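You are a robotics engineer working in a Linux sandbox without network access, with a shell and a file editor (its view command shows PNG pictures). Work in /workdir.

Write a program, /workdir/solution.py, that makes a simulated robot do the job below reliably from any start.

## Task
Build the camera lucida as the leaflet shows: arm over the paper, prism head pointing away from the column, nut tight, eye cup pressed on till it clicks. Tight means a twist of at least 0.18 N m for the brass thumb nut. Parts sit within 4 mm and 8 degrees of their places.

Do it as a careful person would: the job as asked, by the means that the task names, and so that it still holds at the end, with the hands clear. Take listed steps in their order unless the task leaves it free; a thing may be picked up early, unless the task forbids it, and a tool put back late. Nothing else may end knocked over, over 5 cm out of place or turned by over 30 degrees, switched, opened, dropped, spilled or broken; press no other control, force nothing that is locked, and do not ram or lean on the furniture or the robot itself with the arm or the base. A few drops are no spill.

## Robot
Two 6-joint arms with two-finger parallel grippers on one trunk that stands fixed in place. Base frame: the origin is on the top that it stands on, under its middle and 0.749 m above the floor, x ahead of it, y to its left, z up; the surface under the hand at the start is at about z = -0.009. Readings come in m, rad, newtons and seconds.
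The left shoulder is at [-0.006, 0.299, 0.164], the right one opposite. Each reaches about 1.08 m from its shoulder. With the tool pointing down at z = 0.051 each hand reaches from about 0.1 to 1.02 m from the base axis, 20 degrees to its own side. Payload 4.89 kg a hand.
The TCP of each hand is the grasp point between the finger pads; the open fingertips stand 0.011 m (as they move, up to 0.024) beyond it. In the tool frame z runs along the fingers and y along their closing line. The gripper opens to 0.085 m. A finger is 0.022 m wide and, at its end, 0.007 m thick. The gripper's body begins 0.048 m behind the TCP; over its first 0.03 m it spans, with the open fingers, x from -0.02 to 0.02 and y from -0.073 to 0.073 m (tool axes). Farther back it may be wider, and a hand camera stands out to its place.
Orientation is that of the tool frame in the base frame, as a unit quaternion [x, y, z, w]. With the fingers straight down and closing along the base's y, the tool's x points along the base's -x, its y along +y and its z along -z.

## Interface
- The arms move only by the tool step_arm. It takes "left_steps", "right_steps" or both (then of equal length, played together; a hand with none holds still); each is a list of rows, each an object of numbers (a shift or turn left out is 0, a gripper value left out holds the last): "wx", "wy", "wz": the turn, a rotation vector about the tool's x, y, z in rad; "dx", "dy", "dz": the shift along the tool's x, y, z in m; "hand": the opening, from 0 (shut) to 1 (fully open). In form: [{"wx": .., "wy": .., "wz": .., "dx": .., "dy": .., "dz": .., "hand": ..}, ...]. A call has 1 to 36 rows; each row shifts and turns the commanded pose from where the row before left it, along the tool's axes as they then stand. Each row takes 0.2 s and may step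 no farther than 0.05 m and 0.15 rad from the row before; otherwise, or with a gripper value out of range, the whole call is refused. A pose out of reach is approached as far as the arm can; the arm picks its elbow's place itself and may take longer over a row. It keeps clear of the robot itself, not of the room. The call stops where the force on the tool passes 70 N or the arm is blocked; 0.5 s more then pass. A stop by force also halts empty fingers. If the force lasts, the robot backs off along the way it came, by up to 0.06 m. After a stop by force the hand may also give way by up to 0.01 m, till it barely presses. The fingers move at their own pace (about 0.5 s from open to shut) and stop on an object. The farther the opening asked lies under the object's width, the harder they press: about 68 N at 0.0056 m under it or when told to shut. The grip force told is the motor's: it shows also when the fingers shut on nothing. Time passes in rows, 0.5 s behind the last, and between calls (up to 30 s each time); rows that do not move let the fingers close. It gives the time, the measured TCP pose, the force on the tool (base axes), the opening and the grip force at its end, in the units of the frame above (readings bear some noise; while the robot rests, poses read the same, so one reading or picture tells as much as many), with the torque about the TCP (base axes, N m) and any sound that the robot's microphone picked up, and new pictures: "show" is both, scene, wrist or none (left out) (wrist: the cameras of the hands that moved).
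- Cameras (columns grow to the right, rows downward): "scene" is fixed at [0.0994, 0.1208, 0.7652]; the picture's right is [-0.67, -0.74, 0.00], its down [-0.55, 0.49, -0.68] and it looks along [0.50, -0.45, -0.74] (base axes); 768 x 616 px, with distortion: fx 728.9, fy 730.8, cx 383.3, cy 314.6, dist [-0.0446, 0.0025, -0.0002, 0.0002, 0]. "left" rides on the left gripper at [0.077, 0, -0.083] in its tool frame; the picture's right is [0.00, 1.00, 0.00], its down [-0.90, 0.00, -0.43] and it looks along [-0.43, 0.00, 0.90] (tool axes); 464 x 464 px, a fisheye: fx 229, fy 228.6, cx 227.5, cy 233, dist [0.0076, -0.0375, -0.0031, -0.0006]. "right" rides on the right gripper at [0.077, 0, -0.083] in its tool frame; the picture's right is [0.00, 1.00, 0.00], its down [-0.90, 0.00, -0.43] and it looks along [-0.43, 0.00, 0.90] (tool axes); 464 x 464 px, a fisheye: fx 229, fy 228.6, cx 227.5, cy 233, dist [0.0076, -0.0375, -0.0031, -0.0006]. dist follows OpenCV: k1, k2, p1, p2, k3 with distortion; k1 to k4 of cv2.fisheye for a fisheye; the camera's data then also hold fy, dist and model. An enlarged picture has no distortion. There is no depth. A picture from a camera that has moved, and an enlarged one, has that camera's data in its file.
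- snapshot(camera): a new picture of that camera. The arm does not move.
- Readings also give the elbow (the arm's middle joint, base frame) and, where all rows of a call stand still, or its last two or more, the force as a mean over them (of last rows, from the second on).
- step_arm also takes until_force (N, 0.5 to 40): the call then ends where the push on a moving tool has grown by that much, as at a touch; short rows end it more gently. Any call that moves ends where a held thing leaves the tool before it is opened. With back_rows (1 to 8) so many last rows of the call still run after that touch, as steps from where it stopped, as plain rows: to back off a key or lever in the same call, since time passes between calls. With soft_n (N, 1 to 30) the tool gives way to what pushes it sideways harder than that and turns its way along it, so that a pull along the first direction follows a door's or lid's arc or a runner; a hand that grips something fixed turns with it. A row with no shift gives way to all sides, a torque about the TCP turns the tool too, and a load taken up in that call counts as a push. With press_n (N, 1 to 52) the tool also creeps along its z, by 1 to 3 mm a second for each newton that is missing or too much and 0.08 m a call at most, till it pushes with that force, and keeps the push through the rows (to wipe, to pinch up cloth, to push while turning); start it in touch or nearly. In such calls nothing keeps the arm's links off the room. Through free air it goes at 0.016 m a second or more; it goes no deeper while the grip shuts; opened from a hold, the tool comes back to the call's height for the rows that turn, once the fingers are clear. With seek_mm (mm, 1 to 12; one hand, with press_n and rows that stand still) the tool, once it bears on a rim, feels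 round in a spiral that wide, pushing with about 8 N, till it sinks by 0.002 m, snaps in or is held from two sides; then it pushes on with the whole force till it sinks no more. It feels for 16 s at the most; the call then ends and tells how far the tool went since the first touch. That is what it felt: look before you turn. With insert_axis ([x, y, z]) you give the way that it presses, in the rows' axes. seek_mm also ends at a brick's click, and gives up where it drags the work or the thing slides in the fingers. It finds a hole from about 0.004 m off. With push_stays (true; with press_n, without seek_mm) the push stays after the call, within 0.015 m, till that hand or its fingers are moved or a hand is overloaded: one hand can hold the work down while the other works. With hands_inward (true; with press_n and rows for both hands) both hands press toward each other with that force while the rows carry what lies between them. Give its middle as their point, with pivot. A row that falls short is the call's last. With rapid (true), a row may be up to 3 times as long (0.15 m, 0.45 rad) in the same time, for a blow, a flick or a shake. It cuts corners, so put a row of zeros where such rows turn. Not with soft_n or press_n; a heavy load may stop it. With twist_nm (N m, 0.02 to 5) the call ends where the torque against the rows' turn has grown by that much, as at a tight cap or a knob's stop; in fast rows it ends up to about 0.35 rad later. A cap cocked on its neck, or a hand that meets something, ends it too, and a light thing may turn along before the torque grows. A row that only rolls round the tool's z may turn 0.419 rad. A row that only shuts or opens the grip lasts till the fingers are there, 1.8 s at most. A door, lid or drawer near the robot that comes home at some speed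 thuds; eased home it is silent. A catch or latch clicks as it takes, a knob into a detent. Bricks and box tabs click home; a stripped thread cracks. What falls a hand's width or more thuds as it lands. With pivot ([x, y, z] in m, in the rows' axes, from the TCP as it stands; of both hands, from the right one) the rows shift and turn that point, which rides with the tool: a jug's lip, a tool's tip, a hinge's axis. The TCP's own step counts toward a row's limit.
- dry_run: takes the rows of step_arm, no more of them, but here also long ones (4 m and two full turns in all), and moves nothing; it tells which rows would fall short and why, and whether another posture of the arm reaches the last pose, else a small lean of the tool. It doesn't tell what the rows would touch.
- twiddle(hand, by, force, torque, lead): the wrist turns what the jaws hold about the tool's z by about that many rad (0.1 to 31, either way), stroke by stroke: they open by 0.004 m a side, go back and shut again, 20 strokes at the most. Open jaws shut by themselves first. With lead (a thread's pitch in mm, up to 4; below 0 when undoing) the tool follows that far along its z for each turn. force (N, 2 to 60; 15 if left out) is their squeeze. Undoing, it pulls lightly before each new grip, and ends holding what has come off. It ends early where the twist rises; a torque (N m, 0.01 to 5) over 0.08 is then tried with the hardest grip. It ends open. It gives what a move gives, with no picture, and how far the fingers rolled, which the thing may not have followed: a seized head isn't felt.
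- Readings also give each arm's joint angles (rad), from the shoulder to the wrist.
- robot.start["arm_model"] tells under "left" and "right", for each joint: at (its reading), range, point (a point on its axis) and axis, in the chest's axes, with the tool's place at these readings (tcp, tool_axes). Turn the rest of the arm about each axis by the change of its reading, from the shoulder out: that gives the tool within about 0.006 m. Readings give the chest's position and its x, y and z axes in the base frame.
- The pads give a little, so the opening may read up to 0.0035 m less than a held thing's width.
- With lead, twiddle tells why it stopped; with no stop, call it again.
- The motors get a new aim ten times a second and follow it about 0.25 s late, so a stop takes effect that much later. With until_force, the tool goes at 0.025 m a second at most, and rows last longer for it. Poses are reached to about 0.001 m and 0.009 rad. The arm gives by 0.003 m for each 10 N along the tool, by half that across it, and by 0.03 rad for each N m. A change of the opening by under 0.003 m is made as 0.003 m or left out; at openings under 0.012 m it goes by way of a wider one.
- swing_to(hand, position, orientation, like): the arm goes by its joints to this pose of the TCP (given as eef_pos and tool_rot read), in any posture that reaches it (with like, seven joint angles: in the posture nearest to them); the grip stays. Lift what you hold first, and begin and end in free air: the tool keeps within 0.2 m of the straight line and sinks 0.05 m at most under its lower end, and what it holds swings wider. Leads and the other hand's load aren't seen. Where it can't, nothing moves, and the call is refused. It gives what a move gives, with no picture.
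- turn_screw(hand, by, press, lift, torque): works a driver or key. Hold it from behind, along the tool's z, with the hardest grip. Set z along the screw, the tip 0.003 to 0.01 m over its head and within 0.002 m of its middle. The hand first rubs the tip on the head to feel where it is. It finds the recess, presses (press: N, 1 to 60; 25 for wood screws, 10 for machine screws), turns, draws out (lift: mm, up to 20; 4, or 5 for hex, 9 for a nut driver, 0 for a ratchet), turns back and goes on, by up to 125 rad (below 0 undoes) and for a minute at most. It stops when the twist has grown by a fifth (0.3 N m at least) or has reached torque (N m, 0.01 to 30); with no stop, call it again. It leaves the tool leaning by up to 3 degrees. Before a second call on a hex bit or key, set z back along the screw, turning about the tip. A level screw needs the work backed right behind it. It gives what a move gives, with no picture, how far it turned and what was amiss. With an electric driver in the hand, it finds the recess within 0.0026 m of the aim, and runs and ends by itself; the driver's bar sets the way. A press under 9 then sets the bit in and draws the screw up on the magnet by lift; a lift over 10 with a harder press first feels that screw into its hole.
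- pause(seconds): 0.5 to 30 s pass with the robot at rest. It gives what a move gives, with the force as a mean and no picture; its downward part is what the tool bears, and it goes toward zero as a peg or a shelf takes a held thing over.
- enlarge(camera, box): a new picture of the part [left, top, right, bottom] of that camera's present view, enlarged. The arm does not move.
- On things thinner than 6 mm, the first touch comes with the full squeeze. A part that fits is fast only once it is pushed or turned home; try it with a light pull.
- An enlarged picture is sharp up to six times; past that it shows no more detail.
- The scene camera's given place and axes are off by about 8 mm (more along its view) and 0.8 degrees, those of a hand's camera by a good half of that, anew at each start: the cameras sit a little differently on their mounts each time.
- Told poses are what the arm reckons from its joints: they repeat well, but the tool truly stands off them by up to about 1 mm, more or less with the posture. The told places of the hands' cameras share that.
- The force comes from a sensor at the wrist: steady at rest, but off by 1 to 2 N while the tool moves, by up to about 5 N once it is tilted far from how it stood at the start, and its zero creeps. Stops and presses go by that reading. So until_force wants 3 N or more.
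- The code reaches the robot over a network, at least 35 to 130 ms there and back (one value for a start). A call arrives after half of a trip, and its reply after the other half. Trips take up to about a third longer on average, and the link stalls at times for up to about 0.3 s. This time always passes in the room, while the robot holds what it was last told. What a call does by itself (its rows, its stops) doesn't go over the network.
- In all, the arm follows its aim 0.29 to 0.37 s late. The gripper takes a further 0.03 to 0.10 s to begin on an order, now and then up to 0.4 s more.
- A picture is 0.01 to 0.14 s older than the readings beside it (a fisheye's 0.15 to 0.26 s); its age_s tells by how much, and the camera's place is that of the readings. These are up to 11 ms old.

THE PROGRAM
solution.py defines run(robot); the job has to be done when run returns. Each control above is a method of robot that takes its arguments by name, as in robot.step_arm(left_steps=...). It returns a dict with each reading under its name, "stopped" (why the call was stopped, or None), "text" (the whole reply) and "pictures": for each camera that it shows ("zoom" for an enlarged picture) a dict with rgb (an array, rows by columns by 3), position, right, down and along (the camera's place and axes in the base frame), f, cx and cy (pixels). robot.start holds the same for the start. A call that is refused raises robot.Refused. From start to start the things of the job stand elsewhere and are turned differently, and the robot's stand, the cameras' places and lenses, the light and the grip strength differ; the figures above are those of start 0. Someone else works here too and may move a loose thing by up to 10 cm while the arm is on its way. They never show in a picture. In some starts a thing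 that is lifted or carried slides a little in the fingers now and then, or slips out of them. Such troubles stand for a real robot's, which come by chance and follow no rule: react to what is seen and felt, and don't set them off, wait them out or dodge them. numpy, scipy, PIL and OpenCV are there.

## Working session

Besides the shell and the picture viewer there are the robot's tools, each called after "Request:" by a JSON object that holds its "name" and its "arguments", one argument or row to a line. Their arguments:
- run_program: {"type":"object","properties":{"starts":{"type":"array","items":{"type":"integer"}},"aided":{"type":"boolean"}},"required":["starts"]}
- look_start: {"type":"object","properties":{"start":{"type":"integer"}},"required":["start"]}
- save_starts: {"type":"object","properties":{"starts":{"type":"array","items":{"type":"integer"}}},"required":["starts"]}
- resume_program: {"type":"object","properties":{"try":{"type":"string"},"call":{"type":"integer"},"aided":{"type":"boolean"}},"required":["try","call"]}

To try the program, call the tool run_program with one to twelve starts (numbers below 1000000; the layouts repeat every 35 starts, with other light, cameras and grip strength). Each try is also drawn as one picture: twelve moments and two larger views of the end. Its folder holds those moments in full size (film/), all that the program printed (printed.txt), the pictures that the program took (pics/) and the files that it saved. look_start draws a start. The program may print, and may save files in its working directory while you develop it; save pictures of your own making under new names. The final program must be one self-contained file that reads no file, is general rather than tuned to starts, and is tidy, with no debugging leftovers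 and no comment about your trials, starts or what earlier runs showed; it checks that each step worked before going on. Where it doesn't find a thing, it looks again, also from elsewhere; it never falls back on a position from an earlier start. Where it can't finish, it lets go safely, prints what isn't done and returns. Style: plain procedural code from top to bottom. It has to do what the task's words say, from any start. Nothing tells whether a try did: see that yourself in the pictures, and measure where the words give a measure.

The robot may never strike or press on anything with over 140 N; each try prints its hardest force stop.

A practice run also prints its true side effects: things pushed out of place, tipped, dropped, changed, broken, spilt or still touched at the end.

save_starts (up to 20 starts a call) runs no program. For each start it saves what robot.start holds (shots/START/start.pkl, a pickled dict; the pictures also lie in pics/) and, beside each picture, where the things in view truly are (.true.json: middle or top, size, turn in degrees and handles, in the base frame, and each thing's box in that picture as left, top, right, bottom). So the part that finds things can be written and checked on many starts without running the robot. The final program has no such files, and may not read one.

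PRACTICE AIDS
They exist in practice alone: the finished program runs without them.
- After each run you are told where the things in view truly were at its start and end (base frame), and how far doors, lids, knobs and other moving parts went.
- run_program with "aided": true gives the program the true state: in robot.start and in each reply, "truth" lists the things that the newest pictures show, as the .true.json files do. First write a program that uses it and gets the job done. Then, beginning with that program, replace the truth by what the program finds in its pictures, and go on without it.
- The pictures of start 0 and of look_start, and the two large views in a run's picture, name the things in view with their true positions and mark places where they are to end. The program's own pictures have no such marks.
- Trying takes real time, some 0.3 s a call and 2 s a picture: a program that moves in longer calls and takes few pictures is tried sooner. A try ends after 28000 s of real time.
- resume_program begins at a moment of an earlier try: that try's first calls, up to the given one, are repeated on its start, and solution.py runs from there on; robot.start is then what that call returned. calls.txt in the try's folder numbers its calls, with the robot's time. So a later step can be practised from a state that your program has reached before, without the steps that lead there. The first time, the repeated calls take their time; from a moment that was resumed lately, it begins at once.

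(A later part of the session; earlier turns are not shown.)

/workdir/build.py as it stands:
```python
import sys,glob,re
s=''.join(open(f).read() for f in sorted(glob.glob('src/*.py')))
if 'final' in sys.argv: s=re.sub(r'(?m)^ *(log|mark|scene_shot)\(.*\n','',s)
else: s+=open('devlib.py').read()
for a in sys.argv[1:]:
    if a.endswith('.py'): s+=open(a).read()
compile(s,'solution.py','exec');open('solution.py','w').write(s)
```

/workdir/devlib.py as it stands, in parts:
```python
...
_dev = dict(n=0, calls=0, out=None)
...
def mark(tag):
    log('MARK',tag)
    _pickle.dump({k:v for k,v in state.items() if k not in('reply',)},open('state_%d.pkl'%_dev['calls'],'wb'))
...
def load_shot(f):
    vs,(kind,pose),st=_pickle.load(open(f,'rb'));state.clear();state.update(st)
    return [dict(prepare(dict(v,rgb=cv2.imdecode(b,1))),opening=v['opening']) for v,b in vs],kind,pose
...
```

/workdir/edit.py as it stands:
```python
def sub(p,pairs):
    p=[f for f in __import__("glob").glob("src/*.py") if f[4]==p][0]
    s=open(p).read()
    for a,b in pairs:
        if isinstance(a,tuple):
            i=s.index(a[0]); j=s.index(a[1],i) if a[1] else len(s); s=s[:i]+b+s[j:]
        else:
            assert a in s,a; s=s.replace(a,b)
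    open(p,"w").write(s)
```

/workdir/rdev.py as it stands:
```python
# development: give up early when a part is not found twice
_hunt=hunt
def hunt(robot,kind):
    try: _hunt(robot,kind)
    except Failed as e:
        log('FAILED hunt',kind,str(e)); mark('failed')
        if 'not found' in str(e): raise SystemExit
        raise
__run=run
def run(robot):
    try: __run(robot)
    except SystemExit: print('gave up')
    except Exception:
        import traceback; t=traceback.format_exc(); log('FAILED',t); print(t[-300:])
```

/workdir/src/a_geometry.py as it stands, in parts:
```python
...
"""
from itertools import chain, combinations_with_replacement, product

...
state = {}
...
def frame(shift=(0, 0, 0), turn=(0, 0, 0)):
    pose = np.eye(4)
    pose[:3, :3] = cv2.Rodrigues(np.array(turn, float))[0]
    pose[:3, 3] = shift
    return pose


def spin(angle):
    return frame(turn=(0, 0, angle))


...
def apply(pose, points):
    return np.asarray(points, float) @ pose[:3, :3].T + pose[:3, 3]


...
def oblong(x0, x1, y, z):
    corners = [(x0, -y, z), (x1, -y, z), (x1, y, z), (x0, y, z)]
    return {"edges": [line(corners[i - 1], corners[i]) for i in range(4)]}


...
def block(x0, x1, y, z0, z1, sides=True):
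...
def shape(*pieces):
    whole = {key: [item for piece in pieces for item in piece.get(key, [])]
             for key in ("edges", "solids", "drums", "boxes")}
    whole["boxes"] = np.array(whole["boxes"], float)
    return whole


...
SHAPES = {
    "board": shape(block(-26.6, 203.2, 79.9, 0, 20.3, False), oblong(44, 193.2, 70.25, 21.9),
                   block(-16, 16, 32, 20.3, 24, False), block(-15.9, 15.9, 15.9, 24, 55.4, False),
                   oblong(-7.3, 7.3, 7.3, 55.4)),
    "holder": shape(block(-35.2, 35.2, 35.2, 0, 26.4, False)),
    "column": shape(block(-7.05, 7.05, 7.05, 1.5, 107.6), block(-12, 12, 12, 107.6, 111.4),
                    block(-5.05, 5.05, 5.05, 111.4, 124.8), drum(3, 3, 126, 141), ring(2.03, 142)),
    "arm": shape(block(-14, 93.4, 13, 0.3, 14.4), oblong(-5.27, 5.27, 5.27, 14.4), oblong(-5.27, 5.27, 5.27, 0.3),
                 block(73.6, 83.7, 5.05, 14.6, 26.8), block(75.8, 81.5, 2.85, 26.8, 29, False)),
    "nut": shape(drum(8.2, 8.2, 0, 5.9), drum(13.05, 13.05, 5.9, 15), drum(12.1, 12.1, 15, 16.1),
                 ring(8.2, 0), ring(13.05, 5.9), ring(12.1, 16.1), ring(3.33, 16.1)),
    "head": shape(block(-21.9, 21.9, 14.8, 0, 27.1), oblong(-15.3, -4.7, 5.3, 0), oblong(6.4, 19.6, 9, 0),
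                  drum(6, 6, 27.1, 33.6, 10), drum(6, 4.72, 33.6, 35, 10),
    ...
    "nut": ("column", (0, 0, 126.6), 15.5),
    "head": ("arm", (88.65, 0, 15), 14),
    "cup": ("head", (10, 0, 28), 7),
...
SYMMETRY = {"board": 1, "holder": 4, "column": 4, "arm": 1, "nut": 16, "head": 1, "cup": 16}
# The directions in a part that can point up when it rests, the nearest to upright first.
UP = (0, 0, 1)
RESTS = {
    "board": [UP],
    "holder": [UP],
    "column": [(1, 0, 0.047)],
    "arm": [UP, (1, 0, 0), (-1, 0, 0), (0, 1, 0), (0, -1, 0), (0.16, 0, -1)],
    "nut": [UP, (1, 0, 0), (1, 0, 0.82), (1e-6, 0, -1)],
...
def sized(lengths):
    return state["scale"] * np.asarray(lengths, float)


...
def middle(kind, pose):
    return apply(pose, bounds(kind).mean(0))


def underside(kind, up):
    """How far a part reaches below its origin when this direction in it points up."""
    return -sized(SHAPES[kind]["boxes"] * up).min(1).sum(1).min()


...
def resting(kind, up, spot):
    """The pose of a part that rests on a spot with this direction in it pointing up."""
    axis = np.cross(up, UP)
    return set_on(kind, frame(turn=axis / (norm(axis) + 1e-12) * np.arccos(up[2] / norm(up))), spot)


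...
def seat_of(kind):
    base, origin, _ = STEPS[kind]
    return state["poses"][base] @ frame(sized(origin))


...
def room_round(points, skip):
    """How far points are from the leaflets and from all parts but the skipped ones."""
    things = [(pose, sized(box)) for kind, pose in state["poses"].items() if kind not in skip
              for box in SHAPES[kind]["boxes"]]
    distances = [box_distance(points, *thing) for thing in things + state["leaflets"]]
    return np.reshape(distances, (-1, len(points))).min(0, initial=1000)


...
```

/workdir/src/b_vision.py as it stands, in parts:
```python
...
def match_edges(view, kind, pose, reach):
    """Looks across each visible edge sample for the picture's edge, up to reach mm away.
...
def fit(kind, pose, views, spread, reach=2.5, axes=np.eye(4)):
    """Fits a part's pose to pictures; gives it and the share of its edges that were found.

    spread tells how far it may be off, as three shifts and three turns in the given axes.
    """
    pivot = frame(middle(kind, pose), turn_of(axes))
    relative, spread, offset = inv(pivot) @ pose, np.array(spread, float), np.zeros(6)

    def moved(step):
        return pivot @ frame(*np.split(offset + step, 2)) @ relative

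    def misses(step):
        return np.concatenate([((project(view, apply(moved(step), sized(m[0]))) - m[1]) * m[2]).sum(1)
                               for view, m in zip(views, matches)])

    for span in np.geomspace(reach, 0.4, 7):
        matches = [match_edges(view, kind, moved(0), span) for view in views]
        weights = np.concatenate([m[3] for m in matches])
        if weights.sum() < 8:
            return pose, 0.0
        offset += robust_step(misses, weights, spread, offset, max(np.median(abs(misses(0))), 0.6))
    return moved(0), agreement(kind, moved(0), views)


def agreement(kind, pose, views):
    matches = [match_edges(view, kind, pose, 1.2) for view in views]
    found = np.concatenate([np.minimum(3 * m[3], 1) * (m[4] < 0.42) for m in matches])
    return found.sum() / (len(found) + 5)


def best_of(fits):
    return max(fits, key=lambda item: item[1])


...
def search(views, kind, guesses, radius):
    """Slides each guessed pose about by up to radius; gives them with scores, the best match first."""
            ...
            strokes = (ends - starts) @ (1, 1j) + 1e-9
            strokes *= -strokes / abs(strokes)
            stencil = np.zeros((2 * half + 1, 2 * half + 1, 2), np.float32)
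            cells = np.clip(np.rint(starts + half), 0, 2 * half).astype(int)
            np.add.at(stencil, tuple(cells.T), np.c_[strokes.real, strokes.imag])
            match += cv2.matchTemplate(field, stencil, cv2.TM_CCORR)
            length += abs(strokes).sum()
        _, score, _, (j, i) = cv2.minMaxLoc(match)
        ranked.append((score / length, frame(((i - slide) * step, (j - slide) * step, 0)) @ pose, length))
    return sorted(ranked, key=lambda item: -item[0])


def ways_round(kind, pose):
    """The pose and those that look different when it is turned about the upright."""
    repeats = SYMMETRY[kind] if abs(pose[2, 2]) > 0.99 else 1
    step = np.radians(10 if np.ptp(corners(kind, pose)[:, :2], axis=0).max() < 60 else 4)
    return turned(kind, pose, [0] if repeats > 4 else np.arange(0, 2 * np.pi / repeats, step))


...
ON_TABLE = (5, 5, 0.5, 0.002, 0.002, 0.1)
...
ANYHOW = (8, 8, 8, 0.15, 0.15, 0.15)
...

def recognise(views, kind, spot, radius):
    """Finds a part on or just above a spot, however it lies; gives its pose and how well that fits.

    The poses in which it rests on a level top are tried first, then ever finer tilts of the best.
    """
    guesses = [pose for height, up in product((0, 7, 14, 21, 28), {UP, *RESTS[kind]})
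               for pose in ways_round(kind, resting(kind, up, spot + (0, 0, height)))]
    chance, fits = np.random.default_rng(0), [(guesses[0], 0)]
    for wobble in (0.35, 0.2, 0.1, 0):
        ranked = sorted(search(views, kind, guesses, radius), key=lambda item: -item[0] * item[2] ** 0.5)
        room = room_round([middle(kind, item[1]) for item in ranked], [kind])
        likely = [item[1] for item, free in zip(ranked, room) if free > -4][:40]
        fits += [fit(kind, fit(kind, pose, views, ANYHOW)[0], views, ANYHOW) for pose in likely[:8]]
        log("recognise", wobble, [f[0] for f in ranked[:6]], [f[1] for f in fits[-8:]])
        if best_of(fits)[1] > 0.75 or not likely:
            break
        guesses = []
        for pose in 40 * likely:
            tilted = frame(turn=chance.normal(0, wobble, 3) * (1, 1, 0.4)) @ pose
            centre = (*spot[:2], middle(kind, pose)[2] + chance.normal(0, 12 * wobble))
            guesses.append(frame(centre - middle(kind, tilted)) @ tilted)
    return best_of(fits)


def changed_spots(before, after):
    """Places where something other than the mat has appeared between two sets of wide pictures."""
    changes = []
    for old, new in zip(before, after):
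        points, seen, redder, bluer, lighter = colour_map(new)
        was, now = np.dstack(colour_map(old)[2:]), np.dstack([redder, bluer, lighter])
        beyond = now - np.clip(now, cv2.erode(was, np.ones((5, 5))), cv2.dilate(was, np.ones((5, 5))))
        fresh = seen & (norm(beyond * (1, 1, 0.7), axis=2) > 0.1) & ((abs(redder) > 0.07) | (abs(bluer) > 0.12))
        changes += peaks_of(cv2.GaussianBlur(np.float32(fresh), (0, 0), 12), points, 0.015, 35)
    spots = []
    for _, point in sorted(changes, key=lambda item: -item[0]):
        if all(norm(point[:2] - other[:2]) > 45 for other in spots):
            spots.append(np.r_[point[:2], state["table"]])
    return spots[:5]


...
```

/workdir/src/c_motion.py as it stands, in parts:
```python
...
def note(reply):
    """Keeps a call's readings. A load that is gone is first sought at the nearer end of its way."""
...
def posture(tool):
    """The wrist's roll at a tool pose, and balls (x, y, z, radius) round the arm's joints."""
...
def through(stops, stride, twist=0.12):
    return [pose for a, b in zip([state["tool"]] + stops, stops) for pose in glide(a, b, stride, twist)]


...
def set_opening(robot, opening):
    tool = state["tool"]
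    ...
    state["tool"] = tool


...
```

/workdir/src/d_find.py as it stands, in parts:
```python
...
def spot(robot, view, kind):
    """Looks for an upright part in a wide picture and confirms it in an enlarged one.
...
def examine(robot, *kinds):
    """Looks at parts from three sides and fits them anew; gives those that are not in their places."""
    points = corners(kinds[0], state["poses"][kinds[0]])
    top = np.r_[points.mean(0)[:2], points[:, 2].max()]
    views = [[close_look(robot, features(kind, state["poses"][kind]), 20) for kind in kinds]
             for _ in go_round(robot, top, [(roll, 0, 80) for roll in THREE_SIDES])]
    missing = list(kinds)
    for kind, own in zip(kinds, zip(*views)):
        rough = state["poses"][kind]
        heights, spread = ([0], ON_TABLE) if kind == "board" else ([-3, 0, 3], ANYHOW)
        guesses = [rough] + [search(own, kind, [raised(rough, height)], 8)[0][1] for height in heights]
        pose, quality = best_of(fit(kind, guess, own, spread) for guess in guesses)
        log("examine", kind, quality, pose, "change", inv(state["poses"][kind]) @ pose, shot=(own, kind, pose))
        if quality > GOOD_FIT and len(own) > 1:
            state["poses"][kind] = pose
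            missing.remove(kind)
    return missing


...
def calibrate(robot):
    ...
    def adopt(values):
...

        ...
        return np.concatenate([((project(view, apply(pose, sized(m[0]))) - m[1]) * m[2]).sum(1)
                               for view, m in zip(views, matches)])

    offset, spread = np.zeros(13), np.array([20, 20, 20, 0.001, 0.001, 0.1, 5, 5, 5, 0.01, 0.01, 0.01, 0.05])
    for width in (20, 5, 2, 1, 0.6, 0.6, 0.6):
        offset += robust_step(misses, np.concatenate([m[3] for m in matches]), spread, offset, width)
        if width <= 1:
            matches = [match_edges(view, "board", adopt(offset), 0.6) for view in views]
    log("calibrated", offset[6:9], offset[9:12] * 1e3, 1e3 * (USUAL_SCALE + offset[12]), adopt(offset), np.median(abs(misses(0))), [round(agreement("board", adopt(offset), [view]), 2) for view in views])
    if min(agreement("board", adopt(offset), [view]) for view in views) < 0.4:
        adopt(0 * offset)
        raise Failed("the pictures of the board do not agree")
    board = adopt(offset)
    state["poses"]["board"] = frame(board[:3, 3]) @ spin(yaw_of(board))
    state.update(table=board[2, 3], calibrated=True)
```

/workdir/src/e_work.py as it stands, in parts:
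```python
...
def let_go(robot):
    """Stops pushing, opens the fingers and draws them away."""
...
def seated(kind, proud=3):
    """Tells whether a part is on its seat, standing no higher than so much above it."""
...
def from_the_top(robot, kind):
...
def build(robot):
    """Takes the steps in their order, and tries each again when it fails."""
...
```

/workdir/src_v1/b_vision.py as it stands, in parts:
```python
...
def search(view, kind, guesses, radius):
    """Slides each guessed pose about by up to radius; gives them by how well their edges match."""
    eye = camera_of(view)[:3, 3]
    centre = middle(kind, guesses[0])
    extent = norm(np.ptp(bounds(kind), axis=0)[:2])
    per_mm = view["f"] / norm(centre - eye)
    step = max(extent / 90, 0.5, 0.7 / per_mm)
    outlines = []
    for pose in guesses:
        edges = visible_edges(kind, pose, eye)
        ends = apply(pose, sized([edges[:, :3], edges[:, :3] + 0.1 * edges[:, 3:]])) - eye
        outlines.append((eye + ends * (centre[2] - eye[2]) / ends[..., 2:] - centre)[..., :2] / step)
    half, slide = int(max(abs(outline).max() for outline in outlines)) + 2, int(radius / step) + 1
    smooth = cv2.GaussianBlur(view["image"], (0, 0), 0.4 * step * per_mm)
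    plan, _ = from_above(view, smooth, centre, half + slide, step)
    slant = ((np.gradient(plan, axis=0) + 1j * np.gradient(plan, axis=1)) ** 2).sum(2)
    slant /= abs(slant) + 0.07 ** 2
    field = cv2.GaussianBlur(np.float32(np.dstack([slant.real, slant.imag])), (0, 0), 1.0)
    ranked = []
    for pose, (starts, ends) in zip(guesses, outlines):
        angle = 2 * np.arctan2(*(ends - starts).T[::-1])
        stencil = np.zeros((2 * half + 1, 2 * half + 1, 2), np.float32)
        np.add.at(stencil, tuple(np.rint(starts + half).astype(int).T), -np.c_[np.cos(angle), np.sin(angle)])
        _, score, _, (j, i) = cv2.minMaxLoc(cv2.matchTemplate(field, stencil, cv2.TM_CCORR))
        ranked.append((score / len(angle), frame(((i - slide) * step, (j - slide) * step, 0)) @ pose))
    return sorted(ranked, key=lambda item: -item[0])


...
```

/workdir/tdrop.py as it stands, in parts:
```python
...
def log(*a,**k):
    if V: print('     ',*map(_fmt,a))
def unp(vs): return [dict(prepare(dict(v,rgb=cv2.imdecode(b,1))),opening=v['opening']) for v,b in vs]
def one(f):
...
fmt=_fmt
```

```bash
cd /workdir && python3 - <<'EOF'
from edit import sub
sub('a',[
('block(-7.05, 7.05, 7.05, 1.5, 107.6), block(-12, 12, 12, 107.6, 111.4),','block(-7.03, 7.03, 7.03, 1.5, 107.7), block(-11.87, 11.87, 11.87, 107.7, 111.5),'),
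('block(-5.05, 5.05, 5.05, 111.4, 124.8)','block(-5.02, 5.02, 5.02, 111.5, 124.7)'),
(('    "arm": shape(','    "nut": shape'),'''    "arm": shape(block(-13.7, 92.9, 12.8, 0.1, 14.7), oblong(-5.45, 5.45, 5.45, 14.7), oblong(-5.45, 5.45, 5.45, 0.1),
                 block(73.15, 83.2, 5.02, 14.9, 26.8), block(75.3, 81.05, 2.85, 26.8, 29, False)),
'''),
('block(-21.9, 21.9, 14.8, 0, 27.1)','block(-21.8, 21.8, 14.8, 0.1, 27.1)'),
('(88.65, 0, 15)','(88.2, 0, 15)'),
('# The directions in a part that can point up when it rests, the nearest to upright first.','# The directions in a part that point up when it rests, or is about to tip upright; the handiest first.'),
('"arm": [UP, (1, 0, 0)','"arm": [UP, (0, 1, 1), (0, -1, 1), (1, 0, 0)'),
])
sub('b',[
(('def recognise(','def changed_spots'),'''def fit_all_round(kind, pose, views, spread):
    """Fits a part to pictures from several sides; in judging it, each may be a little off."""
    pose = fit(kind, fit(kind, pose, views, spread)[0], views, spread, 1.5)[0]
    play = (0.4, 0.4, 0.4, 0.003, 0.003, 0.003)
    return pose, agreement(kind, [(view, fit(kind, pose, [view], play, 1)[0]) for view in views])


def possible(kind, pose):
    """Tells whether a part can lie so, rather than in the table or in something else."""
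    return (pose[2, 3] - underside(kind, pose[2, :3]) > state["table"] - 6
            and room_round(apply(pose, sized(SHAPES[kind]["boxes"].mean(1))), [kind]).min() > -3)


def recognise(views, kind, spot, radius):
    """Finds a part on or just above a spot, however it lies; gives its pose and how well that fits.

    The poses in which it rests on a level top are tried first, then ever finer tilts of the best.
    """
    def likeliest(guesses, count):
        ranked = (pose for _, pose in search(views, kind, guesses, radius) if possible(kind, pose))
        return list(islice(ranked, count))

    likely = [pose for up in {UP, *RESTS[kind]} for pose in likeliest(
        [pose for height in range(0, 35, 7) for pose in ways_round(kind, resting(kind, up, spot + (0, 0, height)))], 4)]
    chance, fits = np.random.default_rng(0), [(None, 0)]
    for wobble in (0.35, 0.2, 0.1, 0):
        fits += [item for item in (fit_all_round(kind, pose, views, ANYHOW) for pose in likely) if possible(kind, item[0])]
        log("recognise", wobble, sorted([f[1] for f in fits])[::-1][:8])
        if best_of(fits)[1] > 0.8 or not likely or not wobble:
            break
        guesses = []
        for pose in 1500 // len(likely) * likely:
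            tilted = frame(turn=chance.normal(0, wobble, 3) * (1, 1, 0.4)) @ pose
            centre = (*spot[:2], middle(kind, pose)[2] + chance.normal(0, 12 * wobble))
            guesses.append(frame(centre - middle(kind, tilted)) @ tilted)
        likely = likeliest(guesses, 16)
    return best_of(fits)


'''),
('    return moved(0), agreement(kind, moved(0), views)','    return moved(0), agreement(kind, [(view, moved(0)) for view in views])'),
('''def agreement(kind, pose, views):
    matches = [match_edges(view, kind, pose, 1.2) for view in views]''','''def agreement(kind, sightings):
    """The share of a part's visible edges that show in these (picture, pose) pairs."""
    matches = [match_edges(view, kind, pose, 1.2) for view, pose in sightings]'''),
('@ pose, length))','@ pose))'),
])
sub('d',[
('best_of(fit(kind, guess, own, spread)','best_of(fit_all_round(kind, guess, own, spread)'),
('agreement("board", adopt(offset), [view])','agreement("board", [(view, adopt(offset))])'),
])
s=open('devlib.py').read().replace("opening=v['opening'])","opening=v['opening'],load=v.get('load',{}))"); open('devlib.py','w').write(s)
EOF
python3 build.py; cat > t2.py <<'EOF'
from tdrop import *
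import re, multiprocessing as mp
def ex(a):
    f,q0=a; vs,k,p=load_shot(f); return k,float(q0),fit_all_round(k,p,vs,ON_TABLE if k=='board' else ANYHOW)[1]
def hu(a):
    f,sp,q0=a; vs,k,p0=load_shot(f); state['poses'].pop(k,None); t=time.time(); p,q=recognise(vs,k,np.array(sp.split(),float),45)
    print(f[5:],k,q0,fmt(p0),'-> %.2f'%q,fmt(p),'%.0fs'%(time.time()-t),flush=True)
J=[];Hn=[]
for d in glob.glob('runs/019*'):
    L=open(d+'/log.txt').read()
    J+=[(d+'/o%03d.pkl'%int(n),q) for q,n in re.findall(r'examine \w+ (\S+).*#(\d+)',L) if float(q)<.76]
    Hn+=[(d+'/o%03d.pkl'%int(n),sp,q) for sp,q,n in re.findall(r'hunt \w+ \[(.*?)\] (\S+).*#(\d+)',L)][:7]
P=mp.Pool(2); R=P.map(ex,J)
for k in SHAPES: print(k,' '.join('%.2f>%.2f'%r[1:] for r in sorted(R) if r[0]==k))
P.map(hu,Hn,1)
EOF
export OMP_NUM_THREADS=1 OPENBLAS_NUM_THREADS=1; time python3 t2.py
```

```text
board 0.20>0.22 0.35>0.40 0.70>0.88 0.71>0.88 0.72>0.89
holder 
column 0.63>0.55 0.66>0.69 0.67>0.63 0.68>0.69 0.74>0.82 0.75>0.74 0.75>0.84
arm 0.10>0.11 0.19>0.18 0.30>0.29 0.33>0.30 0.33>0.32 0.36>0.45 0.53>0.54 0.53>0.66 0.65>0.84 0.71>0.80 0.71>0.88 0.71>0.98 0.72>0.87 0.73>0.88 0.73>0.93 0.74>0.89 0.75>0.86 0.75>0.87 0.75>0.90 0.75>0.93 0.75>0.94 0.75>0.95
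nut 0.65>0.81 0.68>0.89 0.68>0.93 0.70>0.89 0.73>0.88 0.75>0.84 0.75>0.85 0.75>0.86
head 0.63>0.81 0.68>0.82 0.70>0.74 0.70>0.74 0.70>0.87 0.71>0.81 0.73>0.75 0.73>0.87 0.73>0.91 0.75>0.79 0.75>0.81
cup 0.10>0.11 0.65>0.97 0.67>0.97 0.75>0.98multiprocessing.pool.RemoteTraceback: 
"""
Traceback (most recent call last):
  File "/workdir/t2.py", line 6, in hu
    f,sp,q0=a; vs,k,p0=load_shot(f); state['poses'].pop(k,None); t=time.time(); p,q=recognise(vs,k,np.array(sp.split(),float),45)
                                                                                    ~~~~~~~~~^^^^^^^^^^^^^^^^^^^^^^^^^^^^^^^^^^^^
  File "<string>", line 516, in recognise
  File "<string>", line 514, in likeliest
NameError: name 'islice' is not defined. Did you mean: 'slice'?
"""

The above exception was the direct cause of the following exception:

Traceback (most recent call last):
  File "/workdir/t2.py", line 15, in <module>
    P.map(hu,Hn,1)
    ~~~~~^^^^^^^^^
NameError: name 'islice' is not defined

real	0m27.750s
user	0m49.983s
sys	0m0.343s
```

```bash
cd /workdir && sed -i 's/combinations_with_replacement, product/combinations_with_replacement, islice, product/' src/a_geometry.py && python3 build.py && sed -i 's/R=P.map(ex,J)/R=[]/' t2.py && export OMP_NUM_THREADS=1 OPENBLAS_NUM_THREADS=1 && python3 t2.py | tail -n +8; grep -E "examine column 0.6" runs/019*/log.txt | cut -c1-170
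```

```text
019_start6/o042.pkl arm 0.29 <346.72 -424.17 110.26|-73.9 -3.5 164.7>v -> 0.28 <244.62 -415.37 145.24|81.1 7.5 -82.0>v 73s
019_start6/o043.pkl arm 0.38 <667.07 -343.16 1.40|77.8 -2.5 -92.5>v -> 0.69 <655.03 -316.15 81.98|29.4 -60.6 -148.6> 74s
019_start6/o044.pkl arm 0.43 <668.47 -297.62 1.60|78.8 -2.3 87.4>v -> 0.48 <674.04 -234.04 19.88|81.0 -2.5 -92.4>v 74s
019_start6/o045.pkl arm 0.46 <223.66 -356.03 21.71|76.8 3.6 94.8>v -> 0.42 <222.21 -367.10 14.02|75.0 3.4 91.9>v 74s
019_start6/o046.pkl arm 0.50 <383.20 -346.19 19.05|-81.0 -3.0 94.8> -> 0.52 <369.86 -352.97 14.42|84.0 3.5 93.5>v 75s
board 
holder 
column 
arm 
nut 
head 
cup 
runs/019_start11/log.txt:c274 t652 examine column 0.67 <604.24 -302.51 21.42|-0.2 -1.4 -174.3> change <-2.40 -1.78 5.03|-0.4 1.5 7.7>  #62
runs/019_start4/log.txt:c249 t584 examine column 0.66 <334.01 -375.13 15.55|-0.5 0.4 -32.3> change <2.50 0.71 0.94|-1.3 -0.3 -13.5>  #54
runs/019_start5/log.txt:c208 t426 examine column 0.63 <551.83 -456.76 14.33|0.1 0.0 173.8> change <0.64 0.65 0.43|-0.0 -0.1 0.1>  #44
runs/019_start9/log.txt:c229 t615 examine column 0.68 <306.76 -497.65 13.93|-1.6 0.9 -18.3> change <-0.20 -1.29 -0.21|-2.6 0.4 -0.9>  #49
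```

```bash
cd /workdir && grep MARK runs/019_start4/log.txt; cat r1.py; cat > mkres.py <<'EOF'
import sys
# usage: mkres.py rundir call  -> r1.py that resumes build() from a saved state
open('r1.py','w').write('''
def _run(robot):
    state.clear(); state.update(_pickle.load(open('/workdir/runs/%s/state_%s.pkl','rb'))); _dev['calls']=%s
    note(robot.start)
    %s
'''%(sys.argv[1],sys.argv[2],sys.argv[2],sys.argv[3]))
EOF
cat > r2.py <<'EOF'
def exp(robot):
    width=from_the_top(robot, "nut")
    for _ in range(6):
        stopped = note(robot.twiddle(hand="right", by=25, force=20, lead=1.0))["stopped"]
        log("twiddle", state["reply"], inv(seat_of("nut")) @ state["tool"])
        if stopped: break
    t=state['tool']; play(robot,through([t@spin(-1.5-posture(t)[0])],10))
    set_opening(robot,width-7)
    for i in range(40):
        t=state['tool']
        play(robot,[t@spin(.02*k*(i>0)) for k in (1,2,3,3,3,3)],press_n=10)
        r=state['reply']; log('turn',posture(state['tool'])[0],r['right_contact_force'],r['right_wrist_torque'],r['right_grip_force'])
        if abs(r['right_wrist_torque'][2])>.5: break
    let_go(robot); examine(robot,'nut','column','board'); seated('nut')
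EOF
```

```text
c2 t7 MARK getting ready 
c50 t82 MARK column 
c97 t175 MARK arm 
c148 t270 MARK nut 
c219 t377 MARK fasten nut 
c267 t616 MARK head 
c322 t710 MARK cup 
c386 t818 MARK fasten cup 
def _run(robot):
    state.clear(); state.update(_pickle.load(open('/workdir/runs/011_start0/state_114.pkl','rb')))
    r=robot.snapshot(camera='scene'); _dev['scene']=r['pictures']['scene']
    wide_look(robot)
    for kind in ('head','cup'):
        mark(kind)
        for _ in range(3):
            try:
                pick(robot,kind); break
            except Failed as e:
                log('failed',str(e)); state['held']=None; set_opening(robot,85); survey(robot,[kind])
        mark('held '+kind)
        if kind=='head': show_under(robot,kind)
        place(robot,kind)
    r=robot.snapshot(camera='scene'); log(str(r.get('truth')))
```

```bash
cd /workdir && python3 mkres.py 019_start4 219 "exp(robot)" && python3 build.py r2.py r1.py rdev.py
```

```text
(no output)
```

Request:
{"name": "resume_program", "arguments": {
  "try": "019_start4",
  "call": 219,
  "aided": true
}}

```text
start 4: the program ran to its end; ended at 684 s after 70 calls; force stops 0; side effects: none; picture: runs/020_start4/film.png
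truly, at the start (base frame, m): lucida board middle [0.414, -0.398, 0.018], turned -17.0 degrees; brass column middle [0.68, -0.554, 0.066], turned 168.0 degrees; prism arm middle [0.733, -0.412, 0.005], turned -110.0 degrees; prism head middle [0.257, -0.247, 0.008], turned -90.0 degrees; brass thumb nut middle [0.244, -0.359, -0.002], turned 40.0 degrees; eye cup middle [0.269, -0.307, -0.001], turned -152.0 degrees; leaflet middle [0.377, -0.704, 0.128], turned 166.0 degrees; column holder middle [0.68, -0.554, 0.004], turned 168.0 degrees; grid pane middle [0.829, -0.528, 0.046], turned -99.0 degrees
truly, at the end (base frame, m): lucida board middle [0.319, -0.463, 0.018], turned -101.0 degrees; brass column middle [0.335, -0.378, 0.082], turned 79.0 degrees; prism arm middle [0.327, -0.416, 0.136], turned -102.0 degrees; prism head middle [0.257, -0.247, 0.008], turned -90.0 degrees; brass thumb nut middle [0.335, -0.379, 0.145], turned 77.0 degrees; eye cup middle [0.269, -0.307, -0.001], turned -152.0 degrees; leaflet middle [0.376, -0.709, 0.128], turned 167.0 degrees
```

```bash
cd /workdir && W=300 ./lg $(ls runs | tail -1) . 50
```

```text
c223 t386 still there nut 0.87 [-0.01 0.05 -0.12]  #1
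c225 t455 twiddle {'contact_force': [-0.3, 0.7, -0.1], 'mean force': [-0.02, 0.44, -0.29], 'wrist_torque': [-0.1, -0.09, 0.01], 'gripper_width': 0.038, 'grip_force': 0.0, 'fingers rolled': 18.326, 'strokes': 7} <-1.90 -0.71 29.32|0.8 -0.3 26.6>v 
c226 t517 twiddle {'contact_force': [-0.1, -0.1, -0.2], 'mean force': [-0.09, -0.17, -0.09], 'wrist_torque': [0.01, -0.05, -0.01], 'gripper_width': 0.038, 'grip_force': 0.1, 'fingers rolled': 15.708, 'strokes': 6} <-1.70 1.26 27.74|0.7 0.0 26.3>v 
c227 t569 twiddle {'stopped': 'it turns too hard, or the strokes slip, at about 0.43 N m', 'contact_force': [-0.9, 0.0, -0.8], 'mean force': [-0.96, 0.09, -0.73], 'wrist_torque': [0.01, -0.17, -0.01], 'gripper_width': 0.038, 'grip_force': 0.1, 'fingers rolled': 6.562, 'strokes': 6} <-1.17 1.03 26.15
c230 t577 turn -1.49 [-2.20 0.90 10.50] [0.01 0.16 -0.08] 56.00 
c231 t579 turn -1.44 [-2.60 1.00 10.60] [-0.02 0.06 0.07] 56.70 
c232 t581 turn -1.39 [-3.30 0.90 11.00] [-0.02 0.03 0.19] 56.10 
c233 t583 turn -1.32 [-3.10 0.60 10.90] [-0.01 0.01 0.07] 42.90 
c234 t585 turn -1.27 [-3.30 0.60 10.60] [-0.01 0.02 0.19] 42.40 
c235 t586 turn -1.21 [-2.00 0.30 8.00] [0.03 0.04 0.31] 42.50 
c236 t588 turn -1.15 [-1.70 1.20 10.60] [-0.03 0.03 0.33] 43.70 
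c237 t590 turn -1.09 [0.10 1.40 10.30] [0.04 -0.06 0.34] 44.00 
c238 t592 turn -1.04 [0.00 1.40 10.30] [0.01 -0.10 0.37] 43.60 
c239 t594 turn -0.97 [-0.30 1.70 10.40] [-0.01 -0.08 0.32] 43.70 
c240 t596 turn -0.91 [0.00 1.10 10.10] [0.07 -0.03 0.25] 44.30 
c241 t598 turn -0.85 [-0.40 0.90 9.80] [0.14 0.00 0.23] 44.10 
c242 t600 turn -0.79 [0.20 0.70 10.80] [0.14 0.03 0.20] 44.40 
c243 t602 turn -0.73 [0.10 1.00 10.00] [0.13 0.00 0.17] 42.60 
c244 t604 turn -0.67 [-1.00 1.30 10.20] [0.26 -0.09 0.10] 41.00 
c245 t606 turn -0.61 [-2.70 -0.50 10.40] [0.27 0.01 0.26] 40.90 
c246 t608 turn -0.56 [-2.90 -0.40 10.90] [0.30 0.01 0.39] 41.00 
c247 t610 turn -0.50 [-0.90 1.00 10.30] [0.26 -0.04 0.44] 41.20 
c248 t612 turn -0.44 [-0.50 1.00 10.30] [0.36 -0.13 0.41] 41.30 
c249 t614 turn -0.38 [-0.40 1.90 10.20] [0.23 -0.13 0.45] 41.80 
c250 t616 turn -0.32 [-0.20 0.70 10.30] [0.36 -0.12 0.43] 42.80 
c251 t618 turn -0.26 [-0.70 1.50 9.70] [0.34 -0.19 0.39] 42.90 
c252 t620 turn -0.20 [-0.50 0.60 9.40] [0.36 -0.21 0.47] 43.00 
c253 t621 turn -0.14 [-3.00 2.30 10.60] [0.31 -0.04 0.42] 43.50 
c254 t623 turn -0.08 [-0.60 1.20 7.20] [0.26 -0.13 0.37] 44.50 
c255 t625 turn -0.01 [-4.20 2.80 10.50] [0.28 -0.11 0.29] 44.10 
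c256 t627 turn 0.05 [-2.80 4.10 10.30] [0.31 -0.16 0.22] 43.20 
c257 t629 turn 0.10 [-2.20 4.50 7.90] [0.33 -0.21 0.17] 41.50 
c258 t631 turn 0.16 [-1.90 4.50 7.60] [0.39 -0.29 0.24] 40.90 
c259 t633 turn 0.22 [-1.20 4.00 10.30] [0.37 -0.21 0.38] 40.90 
c260 t635 turn 0.28 [-0.70 3.20 10.10] [0.27 -0.20 0.50] 40.90 
c261 t637 turn 0.34 [-0.30 0.20 9.60] [0.35 -0.20 0.46] 41.30 
c262 t639 turn 0.40 [-0.70 0.90 9.30] [0.19 -0.11 0.46] 41.40 
c263 t641 turn 0.46 [-1.00 0.90 10.00] [0.29 -0.28 0.47] 41.50 
c264 t643 turn 0.52 [-0.70 0.20 10.20] [0.33 -0.27 0.43] 41.90 
c265 t644 turn 0.58 [-0.60 0.70 9.80] [0.28 -0.25 0.44] 41.40 
c266 t646 turn 0.65 [-0.40 0.60 9.40] [0.12 -0.27 0.46] 41.50 
c267 t648 turn 0.71 [-0.50 0.80 9.50] [0.11 -0.32 0.47] 41.90 
c268 t650 turn 0.77 [-0.90 1.30 9.60] [0.07 -0.36 0.43] 41.10 
c269 t652 turn 0.83 [-1.10 0.50 12.70] [0.16 -0.25 0.41] 41.90 
c289 t683 examine nut 0.87 <335.07 -379.51 138.11|-0.6 0.1 -17.3> change <3.01 -3.98 -5.89|-0.7 -0.2 0.1>  #2
c289 t683 examine column 0.47 <335.55 -378.09 16.06|-0.2 -0.9 -11.1> change <4.91 -1.61 1.45|-0.7 -1.5 7.7>  #3
c289 t683 examine board 0.22 <329.15 -377.49 -8.11|0.1 0.1 -11.6> change <-1.73 -3.71 -0.16|-0.0 0.0 5.4>  #4
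c289 t683 seated? nut <3.33 -4.20 -0.34|-1.3 -0.6 1.4> 
```

```bash
cd /workdir && cat > r2.py <<'EOF'
def tr(robot):
    T={t['name']:t for t in robot.snapshot(camera='right')['truth']}
    return [T[n]['yaw'] for n in('lucida board','brass thumb nut') if n in T]
def exp(robot):
    width=from_the_top(robot, "nut")
    for _ in range(6):
        stopped = note(robot.twiddle(hand="right", by=25, force=20, torque=0.08, lead=1.0))["stopped"]
        log("twiddle", stopped, state["reply"].get('fingers rolled'), inv(seat_of("nut")) @ state["tool"],tr(robot))
        if stopped: break
    t=state['tool']; play(robot,through([t@spin(-1.5-posture(t)[0])],10))
    mark('snug')
    exp2(robot)
def exp2(robot,F=20):
    set_opening(robot,10)
    for i in range(16):
        t=state['tool']
        play(robot,[t@spin(.02*k*(i>0)) for k in (1,2,3,3,3,3)],press_n=F)
        r=state['reply']; log('turn',np.degrees(posture(state['tool'])[0]),state['tool'][2,3],r['right_contact_force'],r['right_wrist_torque'],r['right_grip_force'],tr(robot))
        if abs(r['right_wrist_torque'][2])>.6: break
    let_go(robot)
EOF
python3 build.py r2.py r1.py rdev.py
```

```text
(no output)
```

Request:
{"name": "resume_program", "arguments": {
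  "try": "019_start4",
  "call": 219,
  "aided": true
}}

```text
start 4: the program ran to its end; ended at 602 s after 49 calls; force stops 0; side effects: none; picture: runs/021_start4/film.png
truly, at the start (base frame, m): lucida board middle [0.414, -0.398, 0.018], turned -17.0 degrees; brass column middle [0.68, -0.554, 0.066], turned 168.0 degrees; prism arm middle [0.733, -0.412, 0.005], turned -110.0 degrees; prism head middle [0.257, -0.247, 0.008], turned -90.0 degrees; brass thumb nut middle [0.244, -0.359, -0.002], turned 40.0 degrees; eye cup middle [0.269, -0.307, -0.001], turned -152.0 degrees; leaflet middle [0.377, -0.704, 0.128], turned 166.0 degrees; column holder middle [0.68, -0.554, 0.004], turned 168.0 degrees; grid pane middle [0.829, -0.528, 0.046], turned -99.0 degrees
truly, at the end (base frame, m): lucida board middle [0.411, -0.405, 0.018], turned -22.0 degrees; brass column middle [0.331, -0.373, 0.082], turned 157.0 degrees; prism arm middle [0.366, -0.389, 0.136], turned -24.0 degrees; prism head middle [0.257, -0.247, 0.008], turned -90.0 degrees; brass thumb nut middle [0.331, -0.373, 0.145], turned 154.0 degrees; eye cup middle [0.269, -0.307, -0.001], turned -152.0 degrees; leaflet middle [0.377, -0.704, 0.128], turned 166.0 degrees; column holder middle [0.68, -0.554, 0.004], turned 168.0 degrees
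```

```bash
cd /workdir && W=300 ./lg $(ls runs | tail -1) . 50
```

```text
c223 t386 still there nut 0.84 [0.07 -0.01 -0.16]  #1
c226 t456 twiddle None 18.33 <-1.66 0.42 29.94|1.1 0.3 26.1>v [-17.00 -29.00] 
c228 t518 twiddle None 15.71 <-2.09 0.60 26.93|0.7 0.3 26.1>v [-17.00 156.00] 
c230 t553 twiddle the twist at the wrist rose to the torque asked for 5.36 <-2.52 0.04 26.12|1.6 0.2 116.5>v [-22.00 -176.00] 
c231 t560 MARK snug 
c234 t564 turn -85.89 164.50 [-4.40 2.10 21.10] [0.06 0.21 -0.07] 72.00 [-22.00 -176.00] 
c236 t566 turn -82.83 164.50 [-4.60 1.60 21.30] [0.09 0.17 0.13] 72.30 [-22.00 -179.00] 
c238 t568 turn -79.40 164.50 [-5.20 2.00 21.20] [0.03 0.05 0.16] 71.50 [-22.00 178.00] 
c240 t570 turn -76.00 164.50 [-4.90 2.10 21.30] [0.02 0.12 0.21] 72.00 [-22.00 174.00] 
c242 t572 turn -72.59 164.50 [-5.60 2.00 21.30] [0.02 0.12 0.23] 71.60 [-22.00 171.00] 
c244 t574 turn -69.14 164.50 [-6.10 1.90 21.40] [0.01 0.18 0.25] 71.30 [-22.00 167.00] 
c246 t576 turn -65.71 164.50 [-5.80 1.90 19.20] [-0.01 0.00 0.32] 71.90 [-22.00 164.00] 
c248 t578 turn -62.23 164.40 [-5.40 1.20 19.10] [0.09 0.06 0.35] 71.20 [-22.00 161.00] 
c250 t580 turn -58.97 164.30 [-5.60 1.20 21.80] [0.09 0.17 0.37] 71.60 [-22.00 159.00] 
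c252 t582 turn -55.99 164.00 [-5.70 1.30 21.50] [0.08 0.15 0.33] 71.70 [-22.00 158.00] 
c254 t584 turn -51.98 163.50 [-3.30 2.50 17.60] [-0.08 -0.11 0.23] 71.30 [-22.00 158.00] 
c256 t586 turn -48.52 162.60 [-2.70 1.80 18.20] [0.13 0.05 0.07] 72.00 [-22.00 158.00] 
c258 t588 turn -45.37 162.20 [-3.10 1.80 18.40] [0.07 -0.01 0.15] 72.00 [-22.00 158.00] 
c260 t590 turn -42.00 161.80 [-3.70 1.50 21.10] [0.10 -0.03 0.29] 71.90 [-22.00 157.00] 
c262 t592 turn -38.90 161.60 [-4.80 1.00 21.50] [0.05 0.09 0.40] 72.40 [-22.00 156.00] 
c264 t594 turn -35.18 161.50 [-5.30 1.10 21.50] [-0.02 0.00 0.50] 71.40 [-22.00 153.00] 
```

```bash
cd /workdir && python3 - <<'EOF'
import json,glob,numpy as np
for n in range(40):
    T={}
    for f in glob.glob('shots/%d/pics/*.true.json'%n):
        for t in json.load(open(f))['things']: T.setdefault(t['name'],t)
    if not T: continue
    b=T['lucida board']; a=np.radians(b['yaw']); c=1e3*np.array(b['centre'][:2]); u=np.array([np.cos(a),np.sin(a)]); B=np.array([60,-420])
    print(n,'sock %d cup %d'%(np.linalg.norm(c-85*u-B),np.linalg.norm(c+10*u-B)),'min part %d'%min(np.linalg.norm(1e3*np.array(T[k]['centre'][:2])-B) for k in('brass column','prism arm','prism head','brass thumb nut','eye cup') if k in T),end=' | ')
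EOF
for d in runs/01[0-9]*; do grep -h "spot board 0.[6-9]" $d/log.txt 2>/dev/null | head -2 | sed -E 's/.*<([-0-9.]+) ([-0-9.]+).* ([-0-9.]+)>.*/\1 \2 \3/' | tr '\n' ' ' | awk -v d=$d 'NF==6 && (($1-$4)^2+($2-$5)^2>100){printf "%s from %d %d moved %d %d turn %d\n",d,$1,$2,$4-$1,$5-$2,$6-$3}'; done
```

```text
0 sock 533 cup 438 min part 264 | 1 sock 487 cup 393 min part 231 | 2 sock 493 cup 398 min part 236 | 3 sock 430 cup 524 min part 336 | 4 sock 276 cup 364 min part 193 | 5 sock 495 cup 400 min part 206 | 6 sock 252 cup 250 min part 152 | 7 sock 614 cup 519 min part 359 | 8 sock 594 cup 499 min part 266 | 9 sock 255 cup 350 min part 140 | 10 sock 543 cup 530 min part 332 | 11 sock 561 cup 467 min part 493 | 12 sock 482 cup 388 min part 170 | 13 sock 544 cup 449 min part 279 | 14 sock 333 cup 426 min part 298 | 15 sock 498 cup 403 min part 364 | 16 sock 461 cup 367 min part 211 | 17 sock 337 cup 432 min part 378 | 18 sock 584 cup 490 min part 278 | 19 sock 473 cup 387 min part 203 | 20 sock 353 cup 446 min part 269 | 21 sock 504 cup 412 min part 235 | 22 sock 319 cup 414 min part 247 | 23 sock 532 cup 438 min part 300 | 24 sock 498 cup 404 min part 243 | 25 sock 548 cup 454 min part 301 | 26 sock 482 cup 394 min part 247 | 27 sock 348 cup 320 min part 144 | 28 sock 433 cup 340 min part 334 | 29 sock 478 cup 383 min part 253 | 30 sock 472 cup 377 min part 185 | 31 sock 548 cup 453 min part 240 | 32 sock 457 cup 368 min part 158 | 33 sock 510 cup 415 min part 259 | 34 sock 565 cup 555 min part 311 | 35 sock 533 cup 438 min part 264 | 37 sock 493 cup 398 min part 236 | 38 sock 430 cup 524 min part 336 | 39 sock 276 cup 364 min part 193 | runs/018_start5 from 555 -462 moved -96 -2 turn 2
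runs/019_start10 from 576 -230 moved 6 37 turn 0
runs/019_start3 from 489 -349 moved 7 77 turn -1
runs/019_start9 from 300 -509 moved 3 15 turn -1
```

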